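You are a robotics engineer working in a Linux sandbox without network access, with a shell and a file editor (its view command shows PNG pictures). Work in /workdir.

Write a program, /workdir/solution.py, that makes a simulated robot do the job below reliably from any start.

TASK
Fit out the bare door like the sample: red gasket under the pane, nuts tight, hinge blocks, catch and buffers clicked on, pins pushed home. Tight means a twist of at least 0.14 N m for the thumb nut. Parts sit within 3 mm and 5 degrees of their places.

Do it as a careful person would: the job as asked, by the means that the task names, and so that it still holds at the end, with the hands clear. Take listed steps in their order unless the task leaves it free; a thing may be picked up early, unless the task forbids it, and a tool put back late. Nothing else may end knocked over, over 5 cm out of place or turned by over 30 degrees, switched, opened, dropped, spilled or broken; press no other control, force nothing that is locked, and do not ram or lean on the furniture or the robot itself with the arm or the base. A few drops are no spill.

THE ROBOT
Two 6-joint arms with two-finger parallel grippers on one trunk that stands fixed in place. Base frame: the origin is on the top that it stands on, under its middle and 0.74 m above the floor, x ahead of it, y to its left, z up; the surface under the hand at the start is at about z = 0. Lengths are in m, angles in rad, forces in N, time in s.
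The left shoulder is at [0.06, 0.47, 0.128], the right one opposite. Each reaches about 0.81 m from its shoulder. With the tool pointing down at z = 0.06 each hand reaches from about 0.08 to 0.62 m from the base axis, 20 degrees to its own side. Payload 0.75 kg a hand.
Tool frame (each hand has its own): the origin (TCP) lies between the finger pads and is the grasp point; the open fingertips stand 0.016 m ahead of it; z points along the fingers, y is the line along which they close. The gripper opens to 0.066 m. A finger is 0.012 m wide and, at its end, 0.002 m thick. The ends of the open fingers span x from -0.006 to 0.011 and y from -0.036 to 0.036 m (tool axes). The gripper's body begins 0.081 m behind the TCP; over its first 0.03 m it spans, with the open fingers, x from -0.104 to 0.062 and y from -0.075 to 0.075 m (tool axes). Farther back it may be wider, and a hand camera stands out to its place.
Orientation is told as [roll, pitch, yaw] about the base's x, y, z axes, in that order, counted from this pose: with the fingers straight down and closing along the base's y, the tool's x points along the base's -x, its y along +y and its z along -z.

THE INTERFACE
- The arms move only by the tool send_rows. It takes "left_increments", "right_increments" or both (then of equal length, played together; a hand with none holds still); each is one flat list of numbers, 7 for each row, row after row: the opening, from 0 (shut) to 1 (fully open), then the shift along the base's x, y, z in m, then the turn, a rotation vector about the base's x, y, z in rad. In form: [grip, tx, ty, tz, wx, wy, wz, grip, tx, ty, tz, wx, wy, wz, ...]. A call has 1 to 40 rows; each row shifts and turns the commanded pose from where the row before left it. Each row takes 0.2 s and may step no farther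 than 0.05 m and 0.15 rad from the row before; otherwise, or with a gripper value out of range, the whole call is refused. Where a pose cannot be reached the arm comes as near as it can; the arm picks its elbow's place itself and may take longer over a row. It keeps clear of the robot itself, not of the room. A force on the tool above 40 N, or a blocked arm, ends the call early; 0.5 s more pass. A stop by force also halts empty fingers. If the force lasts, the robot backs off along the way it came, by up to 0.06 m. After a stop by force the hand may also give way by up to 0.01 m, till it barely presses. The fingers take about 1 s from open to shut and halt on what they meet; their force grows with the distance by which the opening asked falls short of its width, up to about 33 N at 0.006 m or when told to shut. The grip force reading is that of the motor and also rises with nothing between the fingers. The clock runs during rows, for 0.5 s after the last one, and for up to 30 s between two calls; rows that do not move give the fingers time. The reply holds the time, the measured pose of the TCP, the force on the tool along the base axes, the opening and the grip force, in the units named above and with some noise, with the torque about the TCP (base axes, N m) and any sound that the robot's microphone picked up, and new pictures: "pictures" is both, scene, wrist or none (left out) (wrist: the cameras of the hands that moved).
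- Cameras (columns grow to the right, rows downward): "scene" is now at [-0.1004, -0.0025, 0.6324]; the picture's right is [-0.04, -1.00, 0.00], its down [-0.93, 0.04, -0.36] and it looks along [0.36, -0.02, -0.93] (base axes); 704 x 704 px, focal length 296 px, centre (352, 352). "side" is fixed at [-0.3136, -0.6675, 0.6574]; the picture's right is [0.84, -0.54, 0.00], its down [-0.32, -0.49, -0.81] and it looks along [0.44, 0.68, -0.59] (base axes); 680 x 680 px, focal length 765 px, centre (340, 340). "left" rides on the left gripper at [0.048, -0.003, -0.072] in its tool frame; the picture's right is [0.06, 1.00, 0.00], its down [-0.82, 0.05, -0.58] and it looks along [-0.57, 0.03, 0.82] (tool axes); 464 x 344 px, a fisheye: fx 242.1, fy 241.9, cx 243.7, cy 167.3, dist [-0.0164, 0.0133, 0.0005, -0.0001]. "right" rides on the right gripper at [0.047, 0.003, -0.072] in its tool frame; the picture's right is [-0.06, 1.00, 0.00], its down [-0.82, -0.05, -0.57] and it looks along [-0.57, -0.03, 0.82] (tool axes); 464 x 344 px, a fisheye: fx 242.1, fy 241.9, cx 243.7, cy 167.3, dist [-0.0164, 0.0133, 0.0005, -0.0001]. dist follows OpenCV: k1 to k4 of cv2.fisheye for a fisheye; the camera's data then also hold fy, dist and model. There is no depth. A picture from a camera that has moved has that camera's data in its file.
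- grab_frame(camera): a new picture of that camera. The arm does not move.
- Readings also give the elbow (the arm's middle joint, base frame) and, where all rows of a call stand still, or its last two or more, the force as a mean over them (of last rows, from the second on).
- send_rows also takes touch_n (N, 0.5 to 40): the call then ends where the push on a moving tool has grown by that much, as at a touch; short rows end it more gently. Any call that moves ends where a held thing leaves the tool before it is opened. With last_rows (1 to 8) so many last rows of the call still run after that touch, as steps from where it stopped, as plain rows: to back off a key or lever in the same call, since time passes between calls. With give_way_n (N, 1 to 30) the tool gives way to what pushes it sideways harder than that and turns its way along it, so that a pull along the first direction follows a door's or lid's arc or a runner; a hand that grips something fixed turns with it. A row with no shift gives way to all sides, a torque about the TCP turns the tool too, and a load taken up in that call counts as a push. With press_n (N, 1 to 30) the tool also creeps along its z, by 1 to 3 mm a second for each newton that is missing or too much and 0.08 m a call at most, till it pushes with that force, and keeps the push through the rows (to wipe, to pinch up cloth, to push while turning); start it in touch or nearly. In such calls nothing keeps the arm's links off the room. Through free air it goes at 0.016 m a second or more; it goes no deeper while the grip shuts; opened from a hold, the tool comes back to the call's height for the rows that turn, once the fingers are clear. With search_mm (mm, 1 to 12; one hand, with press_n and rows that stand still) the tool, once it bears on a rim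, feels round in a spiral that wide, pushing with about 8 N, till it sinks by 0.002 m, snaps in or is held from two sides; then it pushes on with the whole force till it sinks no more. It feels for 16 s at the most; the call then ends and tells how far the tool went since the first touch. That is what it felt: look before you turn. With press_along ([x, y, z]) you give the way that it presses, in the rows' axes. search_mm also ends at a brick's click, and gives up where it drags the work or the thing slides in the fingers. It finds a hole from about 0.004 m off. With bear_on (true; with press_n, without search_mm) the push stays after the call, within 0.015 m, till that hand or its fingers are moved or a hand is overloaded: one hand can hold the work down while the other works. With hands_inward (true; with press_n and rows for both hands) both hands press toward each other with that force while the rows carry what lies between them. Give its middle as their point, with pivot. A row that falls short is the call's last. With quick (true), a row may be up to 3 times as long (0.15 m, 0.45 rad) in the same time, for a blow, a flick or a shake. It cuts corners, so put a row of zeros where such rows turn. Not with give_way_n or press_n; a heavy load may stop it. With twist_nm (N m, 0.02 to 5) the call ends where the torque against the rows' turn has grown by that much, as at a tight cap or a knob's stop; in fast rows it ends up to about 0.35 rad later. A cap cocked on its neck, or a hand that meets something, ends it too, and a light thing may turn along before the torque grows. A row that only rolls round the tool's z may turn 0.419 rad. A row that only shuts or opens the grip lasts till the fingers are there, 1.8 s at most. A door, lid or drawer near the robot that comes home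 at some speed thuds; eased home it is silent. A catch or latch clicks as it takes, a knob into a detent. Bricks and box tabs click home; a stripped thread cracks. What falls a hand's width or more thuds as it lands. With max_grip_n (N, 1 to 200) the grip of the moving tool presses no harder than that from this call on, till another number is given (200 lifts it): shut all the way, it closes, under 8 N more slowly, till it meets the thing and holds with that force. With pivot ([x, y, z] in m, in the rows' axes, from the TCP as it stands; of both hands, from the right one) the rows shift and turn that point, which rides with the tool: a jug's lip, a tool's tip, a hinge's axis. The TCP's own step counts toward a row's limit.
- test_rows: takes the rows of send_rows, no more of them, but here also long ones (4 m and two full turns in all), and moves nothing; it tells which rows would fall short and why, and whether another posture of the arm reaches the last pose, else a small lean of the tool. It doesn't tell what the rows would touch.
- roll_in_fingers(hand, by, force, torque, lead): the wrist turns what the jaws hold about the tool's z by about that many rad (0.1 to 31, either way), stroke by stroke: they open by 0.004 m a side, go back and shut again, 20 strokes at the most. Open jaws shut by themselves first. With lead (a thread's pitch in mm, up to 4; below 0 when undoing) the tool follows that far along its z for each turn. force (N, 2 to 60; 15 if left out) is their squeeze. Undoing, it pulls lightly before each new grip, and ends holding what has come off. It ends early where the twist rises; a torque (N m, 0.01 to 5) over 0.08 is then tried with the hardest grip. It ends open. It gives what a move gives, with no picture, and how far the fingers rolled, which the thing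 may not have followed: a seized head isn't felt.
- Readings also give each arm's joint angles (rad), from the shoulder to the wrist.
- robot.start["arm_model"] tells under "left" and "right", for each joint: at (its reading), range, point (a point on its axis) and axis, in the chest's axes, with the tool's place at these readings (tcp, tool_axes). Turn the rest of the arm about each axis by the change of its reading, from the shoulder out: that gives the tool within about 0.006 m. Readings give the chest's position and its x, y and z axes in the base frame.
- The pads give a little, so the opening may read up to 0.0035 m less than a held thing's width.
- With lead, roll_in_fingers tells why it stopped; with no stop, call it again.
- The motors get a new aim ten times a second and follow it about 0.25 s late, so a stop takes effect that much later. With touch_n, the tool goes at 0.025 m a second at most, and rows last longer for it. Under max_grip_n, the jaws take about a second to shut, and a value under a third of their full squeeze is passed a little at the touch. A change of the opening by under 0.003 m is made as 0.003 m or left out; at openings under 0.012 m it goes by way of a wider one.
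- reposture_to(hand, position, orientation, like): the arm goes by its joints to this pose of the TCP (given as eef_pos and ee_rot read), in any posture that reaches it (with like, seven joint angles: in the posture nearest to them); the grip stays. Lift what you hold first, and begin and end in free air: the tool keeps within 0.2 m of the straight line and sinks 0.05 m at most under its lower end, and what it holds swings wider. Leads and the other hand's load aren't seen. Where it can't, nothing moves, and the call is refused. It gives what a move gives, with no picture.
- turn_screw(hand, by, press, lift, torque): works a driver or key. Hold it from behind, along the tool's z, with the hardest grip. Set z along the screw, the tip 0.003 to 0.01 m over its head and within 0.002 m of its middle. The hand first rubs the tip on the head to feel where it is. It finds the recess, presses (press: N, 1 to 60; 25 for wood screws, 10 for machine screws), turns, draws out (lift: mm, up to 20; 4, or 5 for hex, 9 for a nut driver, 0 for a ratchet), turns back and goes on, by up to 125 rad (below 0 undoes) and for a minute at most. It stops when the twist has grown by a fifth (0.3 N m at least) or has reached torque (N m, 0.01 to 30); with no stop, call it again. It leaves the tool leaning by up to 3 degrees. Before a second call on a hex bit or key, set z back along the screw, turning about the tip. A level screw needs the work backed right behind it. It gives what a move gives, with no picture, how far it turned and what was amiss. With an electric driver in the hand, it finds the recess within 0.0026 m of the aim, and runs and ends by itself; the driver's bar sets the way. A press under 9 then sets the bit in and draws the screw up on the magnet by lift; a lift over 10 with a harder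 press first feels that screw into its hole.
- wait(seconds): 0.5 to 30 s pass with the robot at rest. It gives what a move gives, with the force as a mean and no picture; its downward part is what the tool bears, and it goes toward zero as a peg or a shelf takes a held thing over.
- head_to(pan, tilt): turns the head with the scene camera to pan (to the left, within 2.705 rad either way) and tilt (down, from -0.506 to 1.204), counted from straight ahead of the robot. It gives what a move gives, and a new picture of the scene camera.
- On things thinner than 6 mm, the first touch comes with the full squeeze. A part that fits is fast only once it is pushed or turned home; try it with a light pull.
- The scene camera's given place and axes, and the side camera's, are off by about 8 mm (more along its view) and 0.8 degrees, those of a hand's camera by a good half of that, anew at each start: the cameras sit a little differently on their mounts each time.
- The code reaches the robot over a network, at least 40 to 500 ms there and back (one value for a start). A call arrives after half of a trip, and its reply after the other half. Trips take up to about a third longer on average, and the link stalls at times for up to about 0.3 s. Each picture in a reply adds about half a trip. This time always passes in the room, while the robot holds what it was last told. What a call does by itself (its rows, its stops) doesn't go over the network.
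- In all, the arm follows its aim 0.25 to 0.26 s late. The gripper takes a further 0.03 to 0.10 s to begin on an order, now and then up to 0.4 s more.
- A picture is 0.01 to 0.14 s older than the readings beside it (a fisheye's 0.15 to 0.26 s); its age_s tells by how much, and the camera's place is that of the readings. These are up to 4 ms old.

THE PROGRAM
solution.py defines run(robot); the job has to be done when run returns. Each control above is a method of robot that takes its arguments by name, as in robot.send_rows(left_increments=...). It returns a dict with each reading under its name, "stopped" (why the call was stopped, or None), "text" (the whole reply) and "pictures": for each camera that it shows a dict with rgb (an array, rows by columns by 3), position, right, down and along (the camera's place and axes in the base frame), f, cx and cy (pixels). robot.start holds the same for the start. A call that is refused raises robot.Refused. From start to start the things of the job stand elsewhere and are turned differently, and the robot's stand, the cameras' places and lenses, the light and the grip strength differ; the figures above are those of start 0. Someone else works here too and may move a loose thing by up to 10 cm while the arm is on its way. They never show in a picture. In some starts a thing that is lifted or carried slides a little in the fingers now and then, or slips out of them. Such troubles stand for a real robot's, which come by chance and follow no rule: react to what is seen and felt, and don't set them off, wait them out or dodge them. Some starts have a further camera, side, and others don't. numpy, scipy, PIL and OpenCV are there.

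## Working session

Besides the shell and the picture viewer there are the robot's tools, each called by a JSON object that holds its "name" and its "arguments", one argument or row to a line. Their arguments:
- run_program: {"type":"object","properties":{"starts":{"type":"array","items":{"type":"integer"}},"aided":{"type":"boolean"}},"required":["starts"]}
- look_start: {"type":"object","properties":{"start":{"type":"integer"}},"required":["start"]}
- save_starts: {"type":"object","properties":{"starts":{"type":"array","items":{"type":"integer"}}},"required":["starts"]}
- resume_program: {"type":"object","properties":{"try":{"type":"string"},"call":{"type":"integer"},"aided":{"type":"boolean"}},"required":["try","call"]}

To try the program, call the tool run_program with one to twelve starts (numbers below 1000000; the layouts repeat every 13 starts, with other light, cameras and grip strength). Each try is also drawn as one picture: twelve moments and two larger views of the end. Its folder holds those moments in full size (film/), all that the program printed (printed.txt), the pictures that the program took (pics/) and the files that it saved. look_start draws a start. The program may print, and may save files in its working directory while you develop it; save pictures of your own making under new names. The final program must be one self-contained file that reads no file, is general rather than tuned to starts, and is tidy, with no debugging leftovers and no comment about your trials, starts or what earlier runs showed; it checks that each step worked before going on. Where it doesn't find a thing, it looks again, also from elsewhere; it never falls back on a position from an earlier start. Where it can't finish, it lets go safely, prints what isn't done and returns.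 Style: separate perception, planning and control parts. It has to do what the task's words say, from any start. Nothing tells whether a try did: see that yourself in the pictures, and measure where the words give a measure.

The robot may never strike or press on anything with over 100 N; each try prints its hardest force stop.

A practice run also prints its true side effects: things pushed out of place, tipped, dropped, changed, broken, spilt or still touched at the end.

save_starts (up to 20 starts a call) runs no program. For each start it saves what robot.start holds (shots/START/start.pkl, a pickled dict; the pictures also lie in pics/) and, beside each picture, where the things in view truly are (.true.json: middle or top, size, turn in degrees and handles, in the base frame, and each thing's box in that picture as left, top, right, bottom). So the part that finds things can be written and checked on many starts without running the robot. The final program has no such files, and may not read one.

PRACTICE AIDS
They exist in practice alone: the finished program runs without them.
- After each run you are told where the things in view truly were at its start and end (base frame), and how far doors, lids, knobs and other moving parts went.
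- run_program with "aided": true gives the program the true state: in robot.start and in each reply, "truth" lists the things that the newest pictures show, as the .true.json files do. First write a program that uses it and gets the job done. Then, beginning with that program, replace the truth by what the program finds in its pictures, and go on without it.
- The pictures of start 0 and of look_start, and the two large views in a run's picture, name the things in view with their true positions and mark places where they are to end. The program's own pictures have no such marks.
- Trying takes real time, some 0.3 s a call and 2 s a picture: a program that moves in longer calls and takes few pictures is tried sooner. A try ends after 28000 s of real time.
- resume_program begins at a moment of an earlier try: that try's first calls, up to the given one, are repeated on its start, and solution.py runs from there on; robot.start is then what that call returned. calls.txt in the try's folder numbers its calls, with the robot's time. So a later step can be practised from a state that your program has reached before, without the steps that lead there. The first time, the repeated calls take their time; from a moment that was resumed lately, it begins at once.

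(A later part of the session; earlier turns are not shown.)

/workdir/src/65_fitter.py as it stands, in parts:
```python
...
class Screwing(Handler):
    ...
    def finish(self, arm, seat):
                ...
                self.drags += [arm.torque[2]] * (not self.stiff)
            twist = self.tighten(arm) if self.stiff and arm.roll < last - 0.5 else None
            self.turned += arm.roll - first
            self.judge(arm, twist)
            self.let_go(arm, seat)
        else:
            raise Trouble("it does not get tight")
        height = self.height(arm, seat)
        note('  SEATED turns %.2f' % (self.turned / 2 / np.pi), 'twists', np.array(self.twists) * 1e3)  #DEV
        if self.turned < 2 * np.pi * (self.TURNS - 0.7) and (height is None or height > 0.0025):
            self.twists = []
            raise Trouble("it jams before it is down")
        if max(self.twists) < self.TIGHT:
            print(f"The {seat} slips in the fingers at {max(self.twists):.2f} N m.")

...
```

{"name": "run_program", "arguments": {
  "starts": [124,125,126,127,128,129,130,131,132,133,134,135]
}}

```text
start 124: the program ran to its end; ended at 2057 s after 1140 calls; force stops 0; side effects: none; picture: runs/030_start124/film.png
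truly, at the start (base frame, m): bare housing door middle [0.217, 0.053, 0.016], turned -79.0 degrees; window gasket middle [0.211, 0.304, 0.018], turned -79.0 degrees; laser window pane middle [0.293, 0.32, 0.019], turned -79.0 degrees; glazing bar middle [0.005, 0.224, 0.004], turned -88.0 degrees; glazing bar middle [0.046, 0.191, 0.004], turned -92.0 degrees; hinge pin middle [0.284, -0.216, 0.02], turned 107.0 degrees; hinge pin middle [0.325, -0.218, 0.02], turned 95.0 degrees; thumb nut middle [0.02, -0.096, 0.007], turned -90.0 degrees; thumb nut middle [0.061, -0.215, 0.007], turned -86.0 degrees; thumb nut middle [-0.017, -0.194, 0.007], turned -90.0 degrees; thumb nut middle [0.057, -0.268, 0.007], turned -93.0 degrees; hinge block middle [0.171, -0.15, 0.016], turned -99.0 degrees; hinge block middle [0.134, -0.157, 0.016], turned -99.0 degrees; magnetic catch middle [0.203, -0.335, 0.009], turned -111.0 degrees; rubber buffer middle [0.058, -0.15, 0.009], turned -94.0 degrees; rubber buffer middle [0.139, -0.246, 0.009], turned -118.0 degrees
truly, at the end (base frame, m): bare housing door middle [0.21, 0.049, 0.016], turned -82.0 degrees; window gasket middle [0.21, 0.049, 0.004], turned -83.0 degrees; laser window pane middle [0.21, 0.049, 0.009], turned -82.0 degrees; glazing bar middle [0.18, 0.044, 0.016], turned -83.0 degrees; glazing bar middle [0.241, 0.053, 0.016], turned -82.0 degrees; hinge pin middle [0.248, 0.154, 0.026], turned -173.0 degrees; hinge pin middle [0.275, -0.042, 0.026], turned 8.0 degrees; thumb nut middle [0.175, 0.081, 0.027], turned -166.0 degrees; thumb nut middle [0.184, 0.009, 0.027], turned -89.0 degrees; thumb nut middle [0.236, 0.089, 0.027], turned -170.0 degrees; thumb nut middle [0.246, 0.018, 0.027], turned -87.0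 degrees; hinge block middle [0.275, -0.041, 0.018], turned -82.0 degrees; hinge block middle [0.249, 0.153, 0.018], turned -83.0 degrees; magnetic catch middle [0.154, 0.041, 0.011], turned -82.0 degrees; rubber buffer middle [0.145, 0.145, 0.011], turned 175.0 degrees; rubber buffer middle [0.173, -0.061, 0.011], turned 174.0 degrees
The door is fitted out.

start 125: the program ran to its end; ended at 1563 s after 852 calls; force stops 0; side effects: none; picture: runs/030_start125/film.png
truly, at the start (base frame, m): bare housing door middle [0.201, 0.033, 0.016], turned -122.0 degrees; window gasket middle [0.194, 0.303, 0.018], turned -108.0 degrees; laser window pane middle [0.273, 0.277, 0.019], turned -108.0 degrees; glazing bar middle [0.01, 0.211, 0.004], turned -107.0 degrees; glazing bar middle [0.077, 0.305, 0.004], turned -102.0 degrees; hinge pin middle [0.258, -0.259, 0.02], turned 86.0 degrees; hinge pin middle [0.296, -0.276, 0.02], turned 74.0 degrees; thumb nut middle [0.022, -0.103, 0.007], turned -103.0 degrees; thumb nut middle [0.119, -0.151, 0.007], turned -70.0 degrees; thumb nut middle [0.033, -0.255, 0.007], turned -81.0 degrees; thumb nut middle [0.016, -0.294, 0.007], turned -91.0 degrees; hinge block middle [0.153, -0.22, 0.016], turned -57.0 degrees; hinge block middle [0.171, -0.275, 0.016], turned -67.0 degrees; magnetic catch middle [0.183, -0.348, 0.009], turned -64.0 degrees; rubber buffer middle [0.192, -0.171, 0.009], turned -74.0 degrees; rubber buffer middle [-0.017, -0.18, 0.009], turned -113.0 degrees
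truly, at the end (base frame, m): bare housing door middle [0.196, 0.024, 0.016], turned -121.0 degrees; window gasket middle [0.196, 0.024, 0.004], turned -121.0 degrees; laser window pane middle [0.196, 0.024, 0.009], turned -121.0 degrees; glazing bar middle [0.222, 0.009, 0.016], turned -121.0 degrees; glazing bar middle [0.169, 0.04, 0.016], turned -121.0 degrees; hinge pin middle [0.291, 0.082, 0.026], turned 149.0 degrees; hinge pin middle [0.189, -0.087, 0.026], turned -31.0 degrees; thumb nut middle [0.187, 0.071, 0.027], turned 180.0 degrees; thumb nut middle [0.241, 0.039, 0.027], turned -117.0 degrees; thumb nut middle [0.15, 0.009, 0.027], turned 107.0 degrees; thumb nut middle [0.204, -0.023, 0.027], turned 7.0 degrees; hinge block middle [0.29, 0.081, 0.018], turned 59.0 degrees; hinge block middle [0.19, -0.087, 0.018], turned -121.0 degrees; magnetic catch middle [0.147, 0.053, 0.011], turned 59.0 degrees; rubber buffer middle [0.098, -0.038, 0.011], turned 45.0 degrees; rubber buffer middle [0.249, 0.113, 0.011], turned -55.0 degrees
The thumb nut at (-36, -31) mm on the door: the thumb nut is not where it was seen.
The door is fitted out.

start 126: the program ran to its end; ended at 2119 s after 1189 calls; force stops 0; side effects: none; picture: runs/030_start126/film.png
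truly, at the start (base frame, m): bare housing door middle [0.194, 0.028, 0.016], turned -82.0 degrees; window gasket middle [0.218, 0.357, 0.018], turned -97.0 degrees; laser window pane middle [0.302, 0.347, 0.019], turned -97.0 degrees; glazing bar middle [-0.017, 0.337, 0.004], turned -96.0 degrees; glazing bar middle [0.068, 0.259, 0.004], turned -60.0 degrees; hinge pin middle [0.277, -0.197, 0.02], turned 89.0 degrees; hinge pin middle [0.315, -0.211, 0.02], turned 77.0 degrees; thumb nut middle [0.043, -0.085, 0.007], turned -72.0 degrees; thumb nut middle [0.029, -0.158, 0.007], turned -73.0 degrees; thumb nut middle [0.008, -0.213, 0.007], turned -117.0 degrees; thumb nut middle [0.032, -0.255, 0.007], turned -84.0 degrees; hinge block middle [0.147, -0.147, 0.016], turned -105.0 degrees; hinge block middle [0.173, -0.195, 0.016], turned -98.0 degrees; magnetic catch middle [0.263, -0.339, 0.009], turned -59.0 degrees; rubber buffer middle [-0.005, -0.091, 0.009], turned -122.0 degrees; rubber buffer middle [0.091, -0.156, 0.009], turned -101.0 degrees
truly, at the end (base frame, m): bare housing door middle [0.189, 0.01, 0.016], turned -87.0 degrees; window gasket middle [0.19, 0.01, 0.004], turned -87.0 degrees; laser window pane middle [0.189, 0.01, 0.009], turned -88.0 degrees; glazing bar middle [0.221, 0.011, 0.016], turned 92.0 degrees; glazing bar middle [0.158, 0.009, 0.016], turned 92.0 degrees; hinge pin middle [0.237, 0.111, 0.026], turned 2.0 degrees; hinge pin middle [0.246, -0.087, 0.026], turned 3.0 degrees; thumb nut middle [0.16, -0.028, 0.027], turned 44.0 degrees; thumb nut middle [0.219, 0.047, 0.027], turned -84.0 degrees; thumb nut middle [0.222, -0.025, 0.027], turned -31.0 degrees; thumb nut middle [0.157, 0.044, 0.027], turned -117.0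 degrees; hinge block middle [0.246, -0.086, 0.018], turned -87.0 degrees; hinge block middle [0.237, 0.11, 0.018], turned -88.0 degrees; magnetic catch middle [0.132, 0.007, 0.011], turned -87.0 degrees; rubber buffer middle [0.185, 0.114, 0.011], turned 76.0 degrees; rubber buffer middle [0.142, -0.097, 0.011], turned -37.0 degrees
The door is fitted out.

start 127: the program ran to its end; ended at 1743 s after 1089 calls; force stops 0; side effects: none; picture: runs/030_start127/film.png
truly, at the start (base frame, m): bare housing door middle [0.184, 0.044, 0.016], turned -115.0 degrees; window gasket middle [0.205, 0.355, 0.018], turned -83.0 degrees; laser window pane middle [0.288, 0.366, 0.019], turned -83.0 degrees; glazing bar middle [-0.008, 0.319, 0.004], turned -92.0 degrees; glazing bar middle [0.083, 0.285, 0.004], turned -50.0 degrees; hinge pin middle [0.246, -0.182, 0.02], turned 123.0 degrees; hinge pin middle [0.286, -0.173, 0.02], turned 111.0 degrees; thumb nut middle [0.038, -0.145, 0.007], turned -95.0 degrees; thumb nut middle [0.006, -0.191, 0.007], turned -92.0 degrees; thumb nut middle [0.055, -0.247, 0.007], turned -55.0 degrees; thumb nut middle [0.029, -0.291, 0.007], turned -106.0 degrees; hinge block middle [0.177, -0.163, 0.016], turned -85.0 degrees; hinge block middle [0.163, -0.227, 0.016], turned -112.0 degrees; magnetic catch middle [0.275, -0.313, 0.009], turned -65.0 degrees; rubber buffer middle [-0.004, -0.121, 0.009], turned -57.0 degrees; rubber buffer middle [0.116, -0.158, 0.009], turned -114.0 degrees
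truly, at the end (base frame, m): bare housing door middle [0.178, 0.031, 0.016], turned -112.0 degrees; window gasket middle [0.178, 0.031, 0.004], turned -112.0 degrees; laser window pane middle [0.178, 0.031, 0.009], turned -112.0 degrees; glazing bar middle [0.149, 0.042, 0.016], turned -113.0 degrees; glazing bar middle [0.207, 0.018, 0.016], turned -112.0 degrees; hinge pin middle [0.189, -0.081, 0.026], turned -23.0 degrees; hinge pin middle [0.264, 0.103, 0.026], turned 158.0 degrees; thumb nut middle [0.136, 0.009, 0.027], turned -88.0 degrees; thumb nut middle [0.163, 0.076, 0.027], turned -103.0 degrees; thumb nut middle [0.193, -0.014, 0.027], turned 51.0 degrees; thumb nut middle [0.22, 0.052, 0.027], turned -19.0 degrees; hinge block middle [0.189, -0.08, 0.018], turned -112.0 degrees; hinge block middle [0.263, 0.102, 0.018], turned 68.0 degrees; magnetic catch middle [0.125, 0.052, 0.011], turned 68.0 degrees; rubber buffer middle [0.139, -0.066, 0.011], turned -168.0 degrees; rubber buffer middle [0.169, 0.146, 0.011], turned 136.0 degrees
The door is fitted out.

start 128: the program ran to its end; ended at 1840 s after 1091 calls; force stops 0; side effects: none; picture: runs/030_start128/film.png
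truly, at the start (base frame, m): bare housing door middle [0.166, 0.041, 0.016], turned -73.0 degrees; window gasket middle [0.195, 0.307, 0.018], turned -61.0 degrees; laser window pane middle [0.269, 0.348, 0.019], turned -61.0 degrees; glazing bar middle [-0.008, 0.219, 0.004], turned -86.0 degrees; glazing bar middle [0.051, 0.32, 0.004], turned -106.0 degrees; hinge pin middle [0.247, -0.197, 0.02], turned 106.0 degrees; hinge pin middle [0.288, -0.2, 0.02], turned 94.0 degrees; thumb nut middle [-0.016, -0.152, 0.007], turned -109.0 degrees; thumb nut middle [0.049, -0.13, 0.007], turned -111.0 degrees; thumb nut middle [0.027, -0.219, 0.007], turned -93.0 degrees; thumb nut middle [-0.012, -0.25, 0.007], turned -73.0 degrees; hinge block middle [0.132, -0.176, 0.016], turned -104.0 degrees; hinge block middle [0.185, -0.136, 0.016], turned -116.0 degrees; magnetic catch middle [0.036, -0.313, 0.009], turned -65.0 degrees; rubber buffer middle [0.177, -0.2, 0.009], turned -124.0 degrees; rubber buffer middle [0.078, -0.186, 0.009], turned -74.0 degrees
truly, at the end (base frame, m): bare housing door middle [0.156, 0.023, 0.016], turned -81.0 degrees; window gasket middle [0.156, 0.023, 0.004], turned -81.0 degrees; laser window pane middle [0.156, 0.023, 0.009], turned -81.0 degrees; glazing bar middle [0.126, 0.018, 0.016], turned -81.0 degrees; glazing bar middle [0.186, 0.027, 0.016], turned -81.0 degrees; hinge pin middle [0.191, 0.129, 0.026], turned 9.0 degrees; hinge pin middle [0.223, -0.066, 0.026], turned -172.0 degrees; thumb nut middle [0.131, -0.017, 0.027], turned -136.0 degrees; thumb nut middle [0.18, 0.063, 0.027], turned -105.0 degrees; thumb nut middle [0.119, 0.054, 0.027], turned -83.0 degrees; thumb nut middle [0.192, -0.008, 0.027],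 turned 32.0 degrees; hinge block middle [0.191, 0.128, 0.018], turned -81.0 degrees; hinge block middle [0.222, -0.066, 0.018], turned -81.0 degrees; magnetic catch middle [0.099, 0.014, 0.011], turned 98.0 degrees; rubber buffer middle [0.121, -0.088, 0.011], turned -26.0 degrees; rubber buffer middle [0.088, 0.118, 0.011], turned -134.0 degrees
The door is fitted out.

start 129: the program ran to its end; ended at 1431 s after 930 calls; force stops 0; side effects: none; picture: runs/030_start129/film.png
truly, at the start (base frame, m): bare housing door middle [0.198, 0.048, 0.016], turned -94.0 degrees; window gasket middle [0.261, 0.327, 0.018], turned -67.0 degrees; laser window pane middle [0.339, 0.36, 0.019], turned -67.0 degrees; glazing bar middle [0.127, 0.271, 0.004], turned -88.0 degrees; glazing bar middle [0.057, 0.183, 0.004], turned -72.0 degrees; hinge pin middle [0.234, -0.193, 0.02], turned 134.0 degrees; hinge pin middle [0.272, -0.176, 0.02], turned 122.0 degrees; thumb nut middle [0.081, -0.096, 0.007], turned -68.0 degrees; thumb nut middle [0.026, -0.106, 0.007], turned -104.0 degrees; thumb nut middle [0.036, -0.185, 0.007], turned -86.0 degrees; thumb nut middle [0.049, -0.336, 0.007], turned -88.0 degrees; hinge block middle [0.152, -0.194, 0.016], turned -103.0 degrees; hinge block middle [0.151, -0.24, 0.016], turned -102.0 degrees; magnetic catch middle [0.132, -0.361, 0.009], turned -71.0 degrees; rubber buffer middle [0.062, -0.058, 0.009], turned -107.0 degrees; rubber buffer middle [-0.006, -0.155, 0.009], turned -62.0 degrees
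truly, at the end (base frame, m): bare housing door middle [0.201, 0.043, 0.016], turned -94.0 degrees; window gasket middle [0.2, 0.043, 0.004], turned -94.0 degrees; laser window pane middle [0.201, 0.043, 0.009], turned -94.0 degrees; glazing bar middle [0.232, 0.041, 0.016], turned -95.0 degrees; glazing bar middle [0.169, 0.045, 0.016], turned -94.0 degrees; hinge pin middle [0.234, -0.193, 0.02], turned 134.0 degrees; hinge pin middle [0.272, -0.176, 0.02], turned 122.0 degrees; thumb nut middle [0.229, 0.005, 0.027], turned 33.0 degrees; thumb nut middle [0.167, 0.009, 0.027], turned 40.0 degrees; thumb nut middle [0.247, -0.006, 0.012], turned 86.0 degrees; thumb nut middle [0.234, 0.077, 0.027], turned -127.0 degrees; hinge block middle [0.152, -0.194, 0.016], turned -103.0 degrees; hinge block middle [0.151, -0.24, 0.016], turned -102.0 degrees; magnetic catch middle [0.132, -0.361, 0.009], turned -71.0 degrees; rubber buffer middle [0.062, -0.058, 0.009], turned -107.0 degrees; rubber buffer middle [-0.006, -0.155, 0.009], turned -62.0 degrees
The thumb nut at (36, 31) mm on the door: the fingers miss it.
The thumb nut at (36, 31) mm on the door: it is not on its stud.
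The thumb nut at (36, 31) mm on the door: the thumb nut is not where it was seen.
The thumb nut at (-36, -31) mm on the door: no loose thumb nut is to be found.
The thumb nut at (-36, -31) mm on the door: no loose thumb nut is to be found.
The thumb nut at (-36, -31) mm on the door: no loose thumb nut is to be found.
The thumb nut at (-36, -31) mm on the door: no loose thumb nut is to be found.
The thumb nut at (-36, -31) mm on the door: no loose thumb nut is to be found.
The thumb nut at (-36, -31) mm on the door: no loose thumb nut is to be found.
The thumb nut at (-36, -31) mm on the door: no loose thumb nut is to be found.
The thumb nut at (-36, -31) mm on the door: no loose thumb nut is to be found.
The thumb nut at (-36, -31) mm on the door: no loose thumb nut is to be found.
The thumb nut at (-36, -31) mm on the door: no loose thumb nut is to be found.
The thumb nut at (-36, -31) mm on the door: no loose thumb nut is to be found.
The thumb nut at (-36, -31) mm on the door: no loose thumb nut is to be found.
The thumb nut at (-36, -31) mm on the door: no loose thumb nut is to be found.
The thumb nut at (-36, -31) mm on the door: no loose thumb nut is to be found.
Stopped: the thumb nut at (-36, -31) mm on the door could not be fitted.
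Not done: thumb nut at (-36, -31) mm on the door; hinge block at (-98, 52) mm on the door; hinge block at (98, 52) mm on the door; catch at (0, -57) mm on the door; buffer at (104, 0) mm on the door; buffer at (104, -52) mm on the door; buffer at (-104, 0) mm on the door; buffer at (-104, -52) mm on the door; hinge pin at (-80, 52) mm on the door; hinge pin at (80, 52) mm on the door

start 130: the program ran to its end; ended at 1506 s after 918 calls; force stops 0; side effects: none; picture: runs/030_start130/film.png
truly, at the start (base frame, m): bare housing door middle [0.207, -0.029, 0.016], turned -96.0 degrees; window gasket middle [0.308, 0.232, 0.018], turned -62.0 degrees; laser window pane middle [0.382, 0.272, 0.019], turned -62.0 degrees; glazing bar middle [0.019, 0.29, 0.004], turned -99.0 degrees; glazing bar middle [0.138, 0.234, 0.004], turned -97.0 degrees; hinge pin middle [0.297, -0.264, 0.02], turned 106.0 degrees; hinge pin middle [0.339, -0.267, 0.02], turned 94.0 degrees; thumb nut middle [-0.011, -0.111, 0.007], turned -58.0 degrees; thumb nut middle [0.054, -0.254, 0.007], turned -83.0 degrees; thumb nut middle [0.057, -0.203, 0.007], turned -127.0 degrees; thumb nut middle [-0.004, -0.26, 0.007], turned -123.0 degrees; hinge block middle [0.061, -0.106, 0.016], turned -89.0 degrees; hinge block middle [0.161, -0.287, 0.016], turned -116.0 degrees; magnetic catch middle [0.141, -0.368, 0.009], turned -59.0 degrees; rubber buffer middle [0.126, -0.227, 0.009], turned -89.0 degrees; rubber buffer middle [0.102, -0.271, 0.009], turned -64.0 degrees
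truly, at the end (base frame, m): bare housing door middle [0.197, -0.037, 0.016], turned -95.0 degrees; window gasket middle [0.197, -0.037, 0.004], turned -95.0 degrees; laser window pane middle [0.197, -0.037, 0.009], turned -96.0 degrees; glazing bar middle [0.166, -0.034, 0.016], turned -96.0 degrees; glazing bar middle [0.228, -0.04, 0.016], turned -96.0 degrees; hinge pin middle [0.258, 0.057, 0.026], turned -5.0 degrees; hinge pin middle [0.239, -0.14, 0.026], turned -5.0 degrees; thumb nut middle [0.231, -0.004, 0.027], turned 104.0 degrees; thumb nut middle [0.17, 0.002, 0.027], turned -125.0 degrees; thumb nut middle [0.224, -0.075, 0.027], turned -18.0 degrees; thumb nut middle [0.163, -0.069, 0.027], turned -161.0 degrees; hinge block middle [0.239, -0.139, 0.018], turned -96.0 degrees; hinge block middle [0.258, 0.056, 0.018], turned -95.0 degrees; magnetic catch middle [0.14, -0.031, 0.011], turned 84.0 degrees; rubber buffer middle [0.135, -0.135, 0.011], turned 170.0 degrees; rubber buffer middle [0.187, -0.14, 0.011], turned 51.0 degrees
The catch at (0, -57) mm on the door: the right hand falls short.
The catch at (0, -57) mm on the door: the right hand falls short.
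The catch at (0, -57) mm on the door: the right hand falls short.
The catch at (0, -57) mm on the door: the right hand falls short.
The catch at (0, -57) mm on the door: the right hand falls short.
The door is fitted out.

start 131: the program ran to its end; ended at 1660 s after 1042 calls; force stops 0; side effects: none; picture: runs/030_start131/film.png
truly, at the start (base frame, m): bare housing door middle [0.194, 0.075, 0.016], turned -111.0 degrees; window gasket middle [0.233, 0.345, 0.018], turned -91.0 degrees; laser window pane middle [0.317, 0.343, 0.019], turned -91.0 degrees; glazing bar middle [0.01, 0.279, 0.004], turned -107.0 degrees; glazing bar middle [0.124, 0.333, 0.004], turned -63.0 degrees; hinge pin middle [0.248, -0.2, 0.02], turned 70.0 degrees; hinge pin middle [0.28, -0.226, 0.02], turned 58.0 degrees; thumb nut middle [0.047, -0.167, 0.007], turned -96.0 degrees; thumb nut middle [0.049, -0.08, 0.007], turned -113.0 degrees; thumb nut middle [0.041, -0.209, 0.007], turned -115.0 degrees; thumb nut middle [0.028, -0.311, 0.007], turned -110.0 degrees; hinge block middle [0.236, -0.096, 0.016], turned -83.0 degrees; hinge block middle [0.153, -0.207, 0.016], turned -87.0 degrees; magnetic catch middle [0.149, -0.34, 0.009], turned -97.0 degrees; rubber buffer middle [0.105, -0.095, 0.009], turned -55.0 degrees; rubber buffer middle [0.092, -0.222, 0.009], turned -83.0 degrees
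truly, at the end (base frame, m): bare housing door middle [0.184, 0.072, 0.016], turned -108.0 degrees; window gasket middle [0.184, 0.072, 0.004], turned -108.0 degrees; laser window pane middle [0.184, 0.072, 0.009], turned -108.0 degrees; glazing bar middle [0.214, 0.063, 0.016], turned -108.0 degrees; glazing bar middle [0.155, 0.083, 0.016], turned -108.0 degrees; hinge pin middle [0.264, 0.15, 0.026], turned -18.0 degrees; hinge pin middle [0.202, -0.038, 0.026], turned -18.0 degrees; thumb nut middle [0.143, 0.048, 0.027], turned 109.0 degrees; thumb nut middle [0.165, 0.116, 0.027], turned 1.0 degrees; thumb nut middle [0.224, 0.097, 0.027], turned 100.0 degrees; thumb nut middle [0.202, 0.029, 0.027], turned -141.0 degrees; hinge block middle [0.203, -0.037, 0.018], turned -108.0 degrees; hinge block middle [0.264, 0.15, 0.018], turned 72.0 degrees; magnetic catch middle [0.13, 0.09, 0.011], turned -108.0 degrees; rubber buffer middle [0.216, 0.171, 0.011], turned 61.0 degrees; rubber buffer middle [0.151, -0.026, 0.011], turned -99.0 degrees
The glazing bar at (0, -31) mm on the door: it does not go down.
The glazing bar at (0, -31) mm on the door: it does not go down.
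The door is fitted out.

start 132: the program ran to its end; ended at 2632 s after 1352 calls; force stops 3, the hardest at 43 N; side effects: none; picture: runs/030_start132/film.png
truly, at the start (base frame, m): bare housing door middle [0.177, 0.019, 0.016], turned -71.0 degrees; window gasket middle [0.174, 0.273, 0.018], turned -97.0 degrees; laser window pane middle [0.257, 0.262, 0.019], turned -97.0 degrees; glazing bar middle [0.005, 0.163, 0.004], turned -100.0 degrees; glazing bar middle [0.092, 0.256, 0.004], turned -95.0 degrees; hinge pin middle [0.291, -0.256, 0.02], turned 118.0 degrees; hinge pin middle [0.332, -0.25, 0.02], turned 106.0 degrees; thumb nut middle [0.03, -0.164, 0.007], turned -88.0 degrees; thumb nut middle [0.003, -0.247, 0.007], turned -105.0 degrees; thumb nut middle [0.06, -0.219, 0.007], turned -75.0 degrees; thumb nut middle [-0.013, -0.293, 0.007], turned -64.0 degrees; hinge block middle [0.202, -0.168, 0.016], turned -113.0 degrees; hinge block middle [0.216, -0.302, 0.016], turned -86.0 degrees; magnetic catch middle [0.169, -0.273, 0.009], turned -75.0 degrees; rubber buffer middle [0.018, -0.079, 0.009], turned -99.0 degrees; rubber buffer middle [0.122, -0.178, 0.009], turned -109.0 degrees
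truly, at the end (base frame, m): bare housing door middle [0.175, 0.014, 0.016], turned -72.0 degrees; window gasket middle [0.175, 0.015, 0.004], turned -72.0 degrees; laser window pane middle [0.175, 0.015, 0.009], turned -72.0 degrees; glazing bar middle [0.204, 0.025, 0.016], turned -72.0 degrees; glazing bar middle [0.145, 0.004, 0.016], turned 108.0 degrees; hinge pin middle [0.291, -0.256, 0.02], turned 118.0 degrees; hinge pin middle [0.332, -0.25, 0.02], turned 106.0 degrees; thumb nut middle [0.157, -0.029, 0.027], turned -77.0 degrees; thumb nut middle [0.193, 0.058, 0.027], turned 70.0 degrees; thumb nut middle [0.134, 0.039, 0.027], turned 108.0 degrees; thumb nut middle [0.215, -0.01, 0.027], turned 15.0 degrees; hinge block middle [0.255, -0.062, 0.018], turned -72.0 degrees; hinge block middle [0.193, 0.124, 0.018], turned 108.0 degrees; magnetic catch middle [0.121, -0.003, 0.011], turned 108.0 degrees; rubber buffer middle [0.018, -0.079, 0.009], turned -99.0 degrees; rubber buffer middle [0.122, -0.178, 0.009], turned -109.0 degrees
The gasket at (0, 0) mm on the door: it does not lie in its place.
The buffer at (104, 0) mm on the door: the right hand was stopped: stopped in row 5 (right hand): the held thing left the tool; the commanded pose is now the measured one.
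The buffer at (104, 0) mm on the door: the buffer has left the hand.
The buffer at (104, 0) mm on the door: the buffer cannot be made out.
The buffer at (104, 0) mm on the door: the right hand was stopped: stopped in row 5 (right hand): the force on the tool passed its limit at 43 N (the readings are from after the stop); the commanded pose is now the measured one.
The buffer at (104, 0) mm on the door: it does not go in.
The buffer at (104, 0) mm on the door: it does not go in.
The buffer at (104, 0) mm on the door: it does not go in.
The buffer at (104, 0) mm on the door: it does not go in.
The buffer at (104, 0) mm on the door: the right hand was stopped: stopped in row 3 (right hand): the force on the tool passed its limit at 40 N (the readings are from after the stop); the commanded pose is now the measured one.
The buffer at (104, 0) mm on the door: it does not go in.
The buffer at (104, 0) mm on the door: it does not go in.
The buffer at (104, 0) mm on the door: the right hand was stopped: stopped in row 3 (right hand): the force on the tool passed its limit at 40 N (the readings are from after the stop); the commanded pose is now the measured one.
The buffer at (104, 0) mm on the door: it does not go in.
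The buffer at (104, 0) mm on the door: it does not go in.
Stopped: the buffer at (104, 0) mm on the door could not be fitted.
Not done: buffer at (104, 0) mm on the door; buffer at (104, -52) mm on the door; buffer at (-104, 0) mm on the door; buffer at (-104, -52) mm on the door; hinge pin at (-80, 52) mm on the door; hinge pin at (80, 52) mm on the door

start 133: the program ran to its end; ended at 2021 s after 1144 calls; force stops 0; side effects: none; picture: runs/030_start133/film.png
truly, at the start (base frame, m): bare housing door middle [0.185, 0.094, 0.016], turned -100.0 degrees; window gasket middle [0.264, 0.327, 0.018], turned -85.0 degrees; laser window pane middle [0.347, 0.334, 0.019], turned -85.0 degrees; glazing bar middle [0.012, 0.209, 0.004], turned -78.0 degrees; glazing bar middle [0.094, 0.311, 0.004], turned -113.0 degrees; hinge pin middle [0.355, -0.178, 0.02], turned 89.0 degrees; hinge pin middle [0.394, -0.192, 0.02], turned 77.0 degrees; thumb nut middle [-0.01, -0.096, 0.007], turned -108.0 degrees; thumb nut middle [0.047, -0.098, 0.007], turned -75.0 degrees; thumb nut middle [0.028, -0.145, 0.007], turned -57.0 degrees; thumb nut middle [0.059, -0.224, 0.007], turned -106.0 degrees; hinge block middle [0.261, -0.12, 0.016], turned -86.0 degrees; hinge block middle [0.102, -0.114, 0.016], turned -78.0 degrees; magnetic catch middle [0.153, -0.221, 0.009], turned -93.0 degrees; rubber buffer middle [0.139, -0.09, 0.009], turned -57.0 degrees; rubber buffer middle [0.082, -0.181, 0.009], turned -92.0 degrees
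truly, at the end (base frame, m): bare housing door middle [0.178, 0.102, 0.016], turned -97.0 degrees; window gasket middle [0.178, 0.102, 0.004], turned -97.0 degrees; laser window pane middle [0.178, 0.102, 0.009], turned -97.0 degrees; glazing bar middle [0.147, 0.105, 0.016], turned -98.0 degrees; glazing bar middle [0.209, 0.098, 0.016], turned -98.0 degrees; hinge pin middle [0.242, 0.193, 0.026], turned 172.0 degrees; hinge pin middle [0.217, -0.003, 0.026], turned -7.0 degrees; thumb nut middle [0.142, 0.07, 0.027], turned -137.0 degrees; thumb nut middle [0.152, 0.142, 0.027], turned -71.0 degrees; thumb nut middle [0.213, 0.133, 0.027], turned -49.0 degrees; thumb nut middle [0.204, 0.062, 0.027], turned 20.0 degrees; hinge block middle [0.242, 0.192, 0.018], turned 82.0 degrees; hinge block middle [0.217, -0.002, 0.018], turned -98.0 degrees; magnetic catch middle [0.121, 0.109, 0.011], turned -98.0 degrees; rubber buffer middle [0.164, -0.001, 0.011], turned -53.0 degrees; rubber buffer middle [0.113, 0.005, 0.011], turned 169.0 degrees
The door is fitted out.

start 134: the program ran to its end; ended at 1921 s after 1098 calls; force stops 0; side effects: none; picture: runs/030_start134/film.png
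truly, at the start (base frame, m): bare housing door middle [0.151, 0.055, 0.016], turned -98.0 degrees; window gasket middle [0.231, 0.344, 0.018], turned -115.0 degrees; laser window pane middle [0.307, 0.308, 0.019], turned -115.0 degrees; glazing bar middle [0.014, 0.3, 0.004], turned -120.0 degrees; glazing bar middle [0.092, 0.283, 0.004], turned -99.0 degrees; hinge pin middle [0.335, -0.18, 0.02], turned 64.0 degrees; hinge pin middle [0.364, -0.209, 0.02], turned 52.0 degrees; thumb nut middle [0.007, -0.105, 0.007], turned -89.0 degrees; thumb nut middle [0.053, -0.116, 0.007], turned -79.0 degrees; thumb nut middle [-0.002, -0.158, 0.007], turned -116.0 degrees; thumb nut middle [-0.007, -0.321, 0.007], turned -84.0 degrees; hinge block middle [0.293, -0.094, 0.016], turned -91.0 degrees; hinge block middle [0.191, -0.191, 0.016], turned -103.0 degrees; magnetic catch middle [0.149, -0.247, 0.009], turned -112.0 degrees; rubber buffer middle [0.033, -0.067, 0.009], turned -82.0 degrees; rubber buffer middle [0.076, -0.221, 0.009], turned -125.0 degrees
truly, at the end (base frame, m): bare housing door middle [0.138, 0.065, 0.016], turned -96.0 degrees; window gasket middle [0.138, 0.065, 0.004], turned -96.0 degrees; laser window pane middle [0.138, 0.064, 0.009], turned -96.0 degrees; glazing bar middle [0.108, 0.067, 0.016], turned -96.0 degrees; glazing bar middle [0.169, 0.061, 0.016], turned -96.0 degrees; hinge pin middle [0.181, -0.039, 0.026], turned 175.0 degrees; hinge pin middle [0.2, 0.158, 0.026], turned 174.0 degrees; thumb nut middle [0.111, 0.104, 0.027], turned -96.0 degrees; thumb nut middle [0.173, 0.098, 0.027], turned -32.0 degrees; thumb nut middle [0.104, 0.032, 0.027], turned 13.0 degrees; thumb nut middle [0.166, 0.026, 0.027], turned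 -113.0 degrees; hinge block middle [0.181, -0.038, 0.018], turned -95.0 degrees; hinge block middle [0.2, 0.157, 0.018], turned 84.0 degrees; magnetic catch middle [0.082, 0.07, 0.011], turned -96.0 degrees; rubber buffer middle [0.149, 0.168, 0.011], turned 75.0 degrees; rubber buffer middle [0.077, -0.034, 0.011], turned 138.0 degrees
The thumb nut at (-36, -31) mm on the door: the right hand falls short.
The thumb nut at (-36, -31) mm on the door: the right hand falls short.
The door is fitted out.

start 135: the program ran to its end; ended at 1739 s after 1160 calls; force stops 0; side effects: none; picture: runs/030_start135/film.png
truly, at the start (base frame, m): bare housing door middle [0.158, -0.026, 0.016], turned -102.0 degrees; window gasket middle [0.163, 0.233, 0.018], turned -89.0 degrees; laser window pane middle [0.247, 0.234, 0.019], turned -89.0 degrees; glazing bar middle [-0.01, 0.268, 0.004], turned -103.0 degrees; glazing bar middle [0.066, 0.194, 0.004], turned -116.0 degrees; hinge pin middle [0.239, -0.252, 0.02], turned 99.0 degrees; hinge pin middle [0.279, -0.259, 0.02], turned 87.0 degrees; thumb nut middle [0.027, -0.113, 0.007], turned -99.0 degrees; thumb nut middle [0.01, -0.215, 0.007], turned -74.0 degrees; thumb nut middle [0.046, -0.283, 0.007], turned -98.0 degrees; thumb nut middle [0.044, -0.34, 0.007], turned -54.0 degrees; hinge block middle [0.137, -0.194, 0.016], turned -62.0 degrees; hinge block middle [0.185, -0.303, 0.016], turned -100.0 degrees; magnetic catch middle [0.149, -0.367, 0.009], turned -80.0 degrees; rubber buffer middle [0.052, -0.194, 0.009], turned -73.0 degrees; rubber buffer middle [0.039, -0.149, 0.009], turned -84.0 degrees
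truly, at the end (base frame, m): bare housing door middle [0.157, -0.039, 0.016], turned -107.0 degrees; window gasket middle [0.157, -0.038, 0.004], turned -107.0 degrees; laser window pane middle [0.156, -0.039, 0.009], turned -107.0 degrees; glazing bar middle [0.128, -0.03, 0.016], turned -107.0 degrees; glazing bar middle [0.186, -0.047, 0.016], turned -108.0 degrees; hinge pin middle [0.236, 0.041, 0.026], turned -17.0 degrees; hinge pin middle [0.177, -0.148, 0.026], turned -17.0 degrees; thumb nut middle [0.197, -0.013, 0.027], turned -51.0 degrees; thumb nut middle [0.176, -0.082, 0.027], turned 9.0 degrees; thumb nut middle [0.116, -0.064, 0.027], turned 163.0 degrees; thumb nut middle [0.138, 0.005, 0.027], turned 96.0 degrees; hinge block middle [0.177, -0.148, 0.018], turned -107.0 degrees; hinge block middle [0.235, 0.04, 0.018], turned -107.0 degrees; magnetic catch middle [0.102, -0.022, 0.011], turned 73.0 degrees; rubber buffer middle [0.126, -0.138, 0.011], turned 1.0 degrees; rubber buffer middle [0.076, -0.122, 0.011], turned -162.0 degrees
The door is fitted out.
```

```bash
cd /workdir; for s in 124 125 126 127 128 129 130 131 132 133 134 135; do echo -n "$s: "; grep -h "SEATED turns\|LIFT" runs/030_start$s/notes.txt | sed 's/^\[[^]]*\]//; s/SEATED turns//; s/twists//' | tr -s ' ' | tr '\n' ';'; echo; done;  awk '/PLACE .* thumb nut/{c++} c>=1' runs/030_start129/notes.txt | grep -v "centre\|descend" | awk '/TROUBLE/{t++} {print} t>=2{exit}' | tail -40 | cut -c1-220
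```

```text
124:  6.77 [ 166.7 166.7 166.7 143.3 183.3]; 6.29 [ 206.7]; 6.35 [ 150.0 166.7 190.0]; 6.37 [ 196.7 150.0 130.0];
125:  6.05 [ 203.3]; 6.16 [ 196.7 236.7]; 6.18 [ 216.7]; 6.08 [ 206.7];
126:  6.70 [ 150.0 166.7 156.7 176.7]; 6.40 [ 170.0 143.3 150.0]; 6.58 [ 106.7 130.0 123.3 140.0 130.0]; 6.34 [ 183.3 150.0 146.7];
127:  6.57 [ 136.7 156.7 160.0 153.3 180.0]; 6.36 [ 110.0 193.3 156.7]; 6.37 [ 153.3 173.3 160.0]; 6.39 [ 176.7 186.7 173.3];
128:  6.42 [ 160.0 170.0 160.0]; 6.38 [ 123.3 176.7 143.3]; 6.38 [ 166.7 180.0 160.0]; 6.37 [ 130.0 146.7 186.7];
129:  6.13 [ 230.0]; 6.12 [ 200.0]; 6.11 [ 203.3];
130:  6.27 [ 173.3 193.3 216.7]; 6.12 [ 226.7]; 6.16 [ 196.7 226.7]; 6.09 [ 203.3];
131:  6.12 [ 216.7]; LIFT 3; 6.43 [ 186.7 193.3 226.7]; 6.08 [ 206.7]; 6.10 [ 223.3];
132:  6.24 [ 193.3 203.3]; 6.11 [ 210.0]; 6.12 [ 203.3]; 6.11 [ 216.7];
133:  6.37 [ 190.0 186.7 200.0]; 6.33 [ 170.0 173.3 163.3]; 6.25 [ 180.0 220.0]; 6.10 [ 226.7];
134:  6.14 [ 180.0 206.7]; 6.05 [ 206.7]; 6.31 [ 183.3 203.3]; 6.32 [ 130.0 213.3];
135:  6.28 [ 203.3]; 6.49 [ 136.7 166.7 146.7 170.0]; 6.61 [ 136.7 153.3 140.0 140.0 146.7]; 6.39 [ 180.0 200.0 186.7];
[137 242s]   door ok sur 0 share 0.99 14/14 90/91 63/63 [ 0.0 -0.2 -0.2  0.1  0.1  0.1]
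[137 242s]   held | sur 2 share 0.71 [ 0.3  0.1  0.2 -0.8  0.6 -0.0] | sur 1 share 0.76 [ 2.1  0.1 -1.3 -0.9 -0.0  0.0] w 18.0
[139 242s]   stroke -2.85 2.85
[141 246s]   axis error [-0.6  1.0  0.0] sway [    0.7     0.2     1.0    -1.4     2.7 -2611.1]
[142 247s]   door ok sur 0 share 0.99 34/34 57/59 56/56 [ 0.0  0.1 -0.2 -0.7  0.1 -1.0]
[142 247s]   held | NONE  | NONE  w 18.0
[144 250s]     dip 7.0: 0.18 [-1.0  0.6  7.0] F [-1.0 -1.2  8.8]
[145 251s]     dip 7.0: 0.01 [-0.8  0.7  6.9] F [-4.0 -9.3 15.0]
[145 251s]   enter [ 0.0  0.0] at [-0.1 -1.1 13.5] tilt [ 0.1  7.9 -1.1] F [-4.0 -9.3 15.0]
[146 252s]   door ok sur 0 share 0.99 36/36 53/55 52/52 [-0.0  0.3 -0.3 -0.9 -0.3 -1.3]
[146 252s]   held | NONE  | NONE  w 18.0
[148 254s]     dip 7.0: 0.24 [ 0.4  0.6  6.7] F [-0.7 -0.1  7.3]
[149 256s]     dip 7.0: -0.00 [ 0.5  0.8  6.7] F [ 0.1 -2.3 15.2]
[149 256s]   enter [ 0.0  0.0] at [-1.0 -0.1 13.3] tilt [-4.6  7.0  0.2] F [ 0.1 -2.3 15.2]
[152 259s]     dip 7.0: 0.73 [-0.2 -0.4  8.8] F [ 0.1  1.1  1.8]
[153 260s]     dip 7.0: 1.04 [-0.9  0.5  1.5] F [-0.4 -1.1  3.9]
[154 261s]     dip 7.0: 0.01 [-0.8  0.4  1.4] F [-1.6 -6.5  9.1]
[154 261s]   FELT error -3.1
[159 267s]     dip 7.0: 0.38 [-1.3  0.1  5.2] F [-7.1 -1.7  8.4]
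[160 268s]     dip 7.0: 0.03 [-1.2  0.1  5.1] F [-8.1 -5.1 12.8]
[160 268s]   enter [ 0.0  0.0] at [ 0.6 -1.0 11.7] tilt [ 5.2 21.1 -7.0] F [-8.1 -5.1 12.8]
[162 270s]     dip 7.0: 0.18 [13.8 -1.8  5.1] F [ 0.8 -1.5  4.7]
[163 271s]     dip 7.0: 0.04 [13.5 -1.8  4.9] F [ 3.0 -6.1  9.2]
[163 271s]   enter [ 1.1  0.0] at [-5.7 11.8 11.5] tilt [-27.5 -45.1  11.9] F [ 3.0 -6.1  9.2]
[165 274s]     dip 7.0: 0.72 [-2.7 -0.6  4.8] F [-0.7 -1.9  3.7]
[166 275s]     dip 7.0: 0.50 [-3.1 -0.3  1.3] F [-2.7 -3.2  5.6]
[167 276s]     dip 7.0: 0.40 [-2.7 -0.3 -1.5] F [-4.8 -8.1 11.9]
[167 276s]   enter [-1.0  0.5] at [ 0.9 -1.5  5.1] tilt [-11.9 -39.0  -0.1] F [-4.8 -8.1 11.9]
[168 277s]    rests [-1.0 -1.0  6.5] lean [-41.9   8.2] roll -2.89 F [-3.1 -4.6 10.5] Tz -0.100 w 17.9
[169 286s]   > send_rows STOP:stopped in row 27 (right hand): the torque grew by the amount asked; the commanded pose is now the measured one stopped in row 27 (right hand): the torque grew by the amount asked; the comma
[169 286s]    stopped [  2.8  14.9   6.1] lean [-22.4   2.1] roll 2.18 F [ 0.4 -0.4  0.9] Tz -0.090 w 17.9
[186 302s]    felt [ 2  2  3  1  3 -1  1  7  5  7  8  8  6  5  6 10  4] twist 0.077 drag 0.070 w 17.9
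[190 309s]   door ok sur 25 share 0.99 42/42 50/52 68/68 [ -0.9  -6.0   0.3  -4.2  -1.4 -20.7]
[195 315s] TROUBLE the fingers miss it
[197 319s]    rests [-1.3  0.0 72.1] lean [ 9.0 -5.0] roll -2.79 F [ 0.3  0.9 -2.0] Tz 0.000 w 14.1
[198 320s]   door ok sur 0 share 0.99 39/40 27/27 71/71 90/91 [-0.5 -0.7 -0.2  0.1 -0.2 -0.9]
[198 320s]   nut height NONE 
[199 321s]   door ok sur 0 share 0.98 41/41 35/35 70/73 85/86 [-0.0 -0.3 -0.0 -0.3  0.8 -0.9]
[199 321s]   nut height NONE 
[199 321s] TROUBLE it is not on its stud
```

```bash
cd /workdir && awk '/TAKE .* buffer/{c++} c>=1' runs/030_start132/notes.txt | grep -v "centre" | head -75 | cut -c1-220
```

```text
[609 1412s] TAKE right buffer [ 108.3 -262.3    0.0]
[611 1418s]   locate buffer mat sur 0 share 1.00 8/8 8/8 28/28 8/8 8/8 8/8 8/8 28/28 [ 0.6  0.1  0.0  0.0  0.0 -0.0]
[612 1418s]   grasp turn 300 lean 0.0 at 0 0 crowd 0.00 1
[613 1422s]   locate buffer mat sur 0 share 1.00 8/8 8/8 8/8 28/28 12/12 5/5 13/13 26/26 [ 0.2  0.1  0.0  0.0  0.0  0.0]
[615 1425s]     descend -0.5 F [ 1.1  0.0  1.6]
[616 1427s]   pinch w 12.1
[616 1427s]   gripped w 12.1 miss [ 0.5  0.9  0.6  5.8  2.3 -1.8] F [-1.0  0.6  4.1]
[617 1429s]   held | sur 0 share 0.97 [ 0.3 -0.1 -0.2 -0.8 -0.6  0.0] | sur 0 share 1.00 [ 1.0 -0.2 -1.9 -0.7 16.4  0.0] w 12.1
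[618 1429s] PLACE right buffer at (104, 0) mm on the door
[620 1435s]   door ok sur 1 share 0.90 69/69 39/43 15/28 31/31 [-0.3  0.0  0.1 -0.8 -1.0 -2.2]
[620 1435s]   held | sur 0 share 0.94 [ 0.0 -0.0  0.0  0.4 -0.1 -0.0] | sur 0 share 0.94 [  0.4  -0.1  -0.5   0.5 -11.0  -0.0] w 12.1
[621 1438s]   > send_rows STOP:stopped in row 5 (right hand): the held thing left the tool; the commanded pose is now the measured one stopped in row 5 (right hand): the held thing left the tool; the commanded pose is no
[621 1438s] TROUBLE the right hand was stopped: stopped in row 5 (right hand): the held thing left the tool; the commanded pose is now the measured one
[622 1440s]   held | NONE  | NONE  w 0.0
[622 1440s] TROUBLE the buffer has left the hand
[622 1440s] TAKE right buffer [210.6 -84.3   0.0]
[624 1443s]   locate buffer mat sur 4 share 0.85 28/28 0/8 0/8 8/8 28/28 8/8 8/8 8/8 [ 1.6 -6.8  0.0  0.0  0.0 -0.0]
[625 1443s]   grasp turn 270 lean 0.0 at 0 0 crowd 0.76 1
[626 1449s]   locate buffer mat NONE [ 0.0  0.0  0.0  0.0  0.0 -0.0]
[628 1452s]   locate buffer mat sur 0 share 0.51 7/8 8/8 28/28 4/8 6/8 0/8 0/8 0/28 [ 0.1  1.8  0.0  0.0  0.0 -0.0]
[629 1452s]   grasp turn 270 lean 0.0 at 0 0 crowd 0.88 1
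[630 1455s]   locate buffer mat NONE [ 0.0  0.0  0.0  0.0  0.0 -0.0]
[632 1458s]   locate buffer mat sur 0 share 0.54 8/8 8/8 28/28 4/8 6/8 0/8 0/8 2/28 [ 0.4 -0.2  0.0  0.0  0.0  0.0]
[633 1458s]   grasp turn 270 lean 0.0 at 0 0 crowd 0.87 1
[634 1461s]   locate buffer mat NONE [ 0.0  0.0  0.0  0.0  0.0  0.0]
[636 1468s]   locate buffer steel sur 0 share 0.88 24/28 8/8 8/8 28/28 8/8 6/8 2/8 8/8 [-0.1 -0.4  0.0  0.0  0.0  0.0]
[638 1468s]   grasp turn 150 lean 0.0 at 0 0 crowd 0.07 1
[639 1478s]   locate buffer steel sur 0 share 0.37 2/8 22/28 4/8 1/8 11/28 0/8 0/10 0/10 [-1.1  0.9  0.0  0.0  0.0 -0.0]
[639 1478s] TROUBLE the buffer cannot be made out
[642 1485s] TAKE right buffer [ 171.1 -396.8    0.0]
[666 1507s]   locate buffer mat sur 0 share 1.00 28/28 8/8 8/8 28/28 8/8 8/8 8/8 8/8 [ 0.3  0.2  0.0  0.0  0.0 -0.0]
[701 1507s]   grasp turn 0 lean 0.3 at 0 0 crowd 0.00 1
[702 1530s]   locate buffer mat sur 0 share 1.00 8/8 28/28 28/28 8/8 8/8 8/8 8/8 8/8 [-0.2  0.3  0.0  0.0  0.0 -0.0]
[704 1534s]     descend -0.2 F [ 0.7  0.7  2.2]
[705 1536s]   pinch w 12.5
[705 1536s]   gripped w 12.5 miss [ 0.2  0.6  0.4 -9.5 -4.7 -0.5] F [-0.6  1.2  1.2]
[707 1539s]   held | sur 0 share 1.06 [ 0.4 -0.2 -0.3  0.5  0.9  0.0] | sur 1 share 1.06 [ 0.7 -0.4 -4.3  0.4 54.5 -0.0] w 12.5
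[709 1539s] PLACE right buffer at (0, 0) mm on the door
[712 1549s]   door ok sur 1 share 1.02 50/50 50/50 17/18 113/108 [-0.1  0.2 -0.5 -0.8  0.6 -2.9]
[712 1549s]   held | sur 0 share 1.06 [ 0.2 -0.0  0.0 -0.2  0.4 -0.0] | sur 1 share 1.06 [ 0.4 -0.1 -3.0  0.1 51.2 -0.0] w 12.5
[713 1552s]   door ok sur 1 share 1.01 44/44 43/43 19/19 99/97 [-0.0  0.2 -0.2  1.4 -0.2 -0.4]
[713 1552s]   held | sur 0 share 1.06 [ 0.0 -0.0 -0.0  0.0  0.1  0.0] | sur 1 share 1.06 [ 0.2 -0.1 -3.1  0.3 47.3 -0.0] w 12.5
[714 1554s]   lower [-0.6 -0.5 18.6] F [-0.2 -0.6  1.9]
[715 1555s]   lower [  0.8   0.9  11.3] F [ 0.1 -0.5  1.3]
[716 1557s]   lower [ 0.1 -0.6  5.1] F [ 0.1  1.0  1.3]
[717 1559s]   lower [-0.9 -0.3 -1.4] F [-1.8 -5.4  3.5]
[720 1563s] TAKE right buffer [ 179.7    9.5   12.0]
[724 1567s]   locate buffer green sur 0 share 1.00 28/28 8/8 8/8 8/8 28/28 8/8 8/8 8/8 [-0.7 -0.5  0.0  0.0  0.0 -0.0]
[725 1567s]   grasp turn 0 lean 0.0 at 0 0 crowd 0.00 1
[726 1570s]   locate buffer green sur 0 share 1.00 28/28 8/8 8/8 8/8 28/28 12/12 4/4 13/13 [ 0.3  0.3  0.0  0.0  0.0  0.0]
[728 1574s]     descend -0.0 F [ 0.0  1.0  2.6]
[729 1576s]   pinch w 12.5
[729 1576s]   gripped w 12.5 miss [ 0.8  0.1  1.1 -2.7  2.1 -0.3] F [ 0.1 -1.9  2.3]
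[730 1578s]   held | sur 0 share 0.94 [ 0.1 -0.2 -0.3 -1.2 -7.3  0.0] | sur 0 share 0.92 [  0.8  -0.2  -1.4  -1.0 -20.1  -0.0] w 12.5
[731 1578s] PLACE right buffer at (104, 0) mm on the door
[733 1584s]   door ok sur 0 share 0.89 43/43 25/39 45/45 [ 0.1  0.1  0.1  1.4 -0.2 -1.4]
[733 1584s]   held | sur 0 share 0.50 [-0.1  0.1 -0.1 -0.9 -0.4 -0.0] | sur 1 share 0.43 [ -2.2   0.1   0.3  -0.8 103.4  -0.0] w 12.5
[734 1586s]   door ok sur 0 share 0.81 0/2 25/40 47/47 [ 0.0  0.1  0.1 -0.3  0.3 -1.3]
[734 1586s]   held | NONE  | sur 3 share 0.47 [ -3.8   0.1   1.0  -0.1 209.2   0.0] w 12.5
[735 1588s]   > send_rows  heard: snap
[738 1593s]     dip 4.9: -0.02 [-0.9  5.1 12.1] F [-4.1  4.3 27.3]
[739 1594s]     dip 4.9: 0.69 [-0.2  3.2  8.7] F [-4.3  6.7 25.5]
[740 1596s]     dip 4.9: 0.99 [ 0.6  0.2  3.9] F [-4.2  6.5 27.4]
[741 1598s]     dip 4.9: 0.02 [ 0.6 -0.0  3.8] F [-5.1  4.6 33.6]
[741 1598s]   enter [ 0.0  0.0] at [ 0.2  0.6  9.3] tilt [19.1 21.6 -0.6] F [-5.1  4.6 33.6]
[742 1600s]   door ok sur 0 share 0.80 8/9 20/36 41/41 [-0.2  0.1 -0.0 -0.4 -0.2 -1.2]
[742 1600s]   held | sur 2 share 0.44 [ 0.3 -0.0  0.2  0.3  2.1 -0.0] | sur 5 share 0.44 [ -4.5   0.1   4.7   0.4 217.4  -0.0] w 12.5
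[746 1607s]     dip 4.6: 0.06 [ 2.0 -6.7  3.5] F [ -1.3 -15.0  27.1]
[747 1609s]   > send_rows STOP:stopped in row 5 (right hand): the force on the tool passed its limit at 43 N (the readings are from after the stop); the commanded pose is now the measured one stopped in row 5 (right hand
[747 1609s] TROUBLE the right hand was stopped: stopped in row 5 (right hand): the force on the tool passed its limit at 43 N (the readings are from after the stop); the commanded pose is now the measured one
[748 1611s]   held | sur 16 share 0.74 [ 0.9 -0.1  0.5 -1.3  3.4  0.0] | sur 2 share 0.97 [-1.0 -0.1  4.2  1.0 55.2 -0.0] w 12.5
[749 1611s] PLACE right buffer at (104, 0) mm on the door
[751 1615s]   door ok sur 0 share 0.89 41/41 25/39 44/44 [-0.0  0.1 -0.0  1.0  0.5  0.6]
[751 1615s]   held | sur 14 share 0.51 [ 0.8  0.1  0.5 -1.2  3.3  0.0] | sur 1 share 0.74 [-1.0 -0.1  4.0  0.9 56.2 -0.0] w 12.5
[752 1617s]   door ok sur 0 share 0.80 2/4 23/39 45/45 [ 0.1  0.0 -0.2 -0.1 -0.2 -0.8]
```

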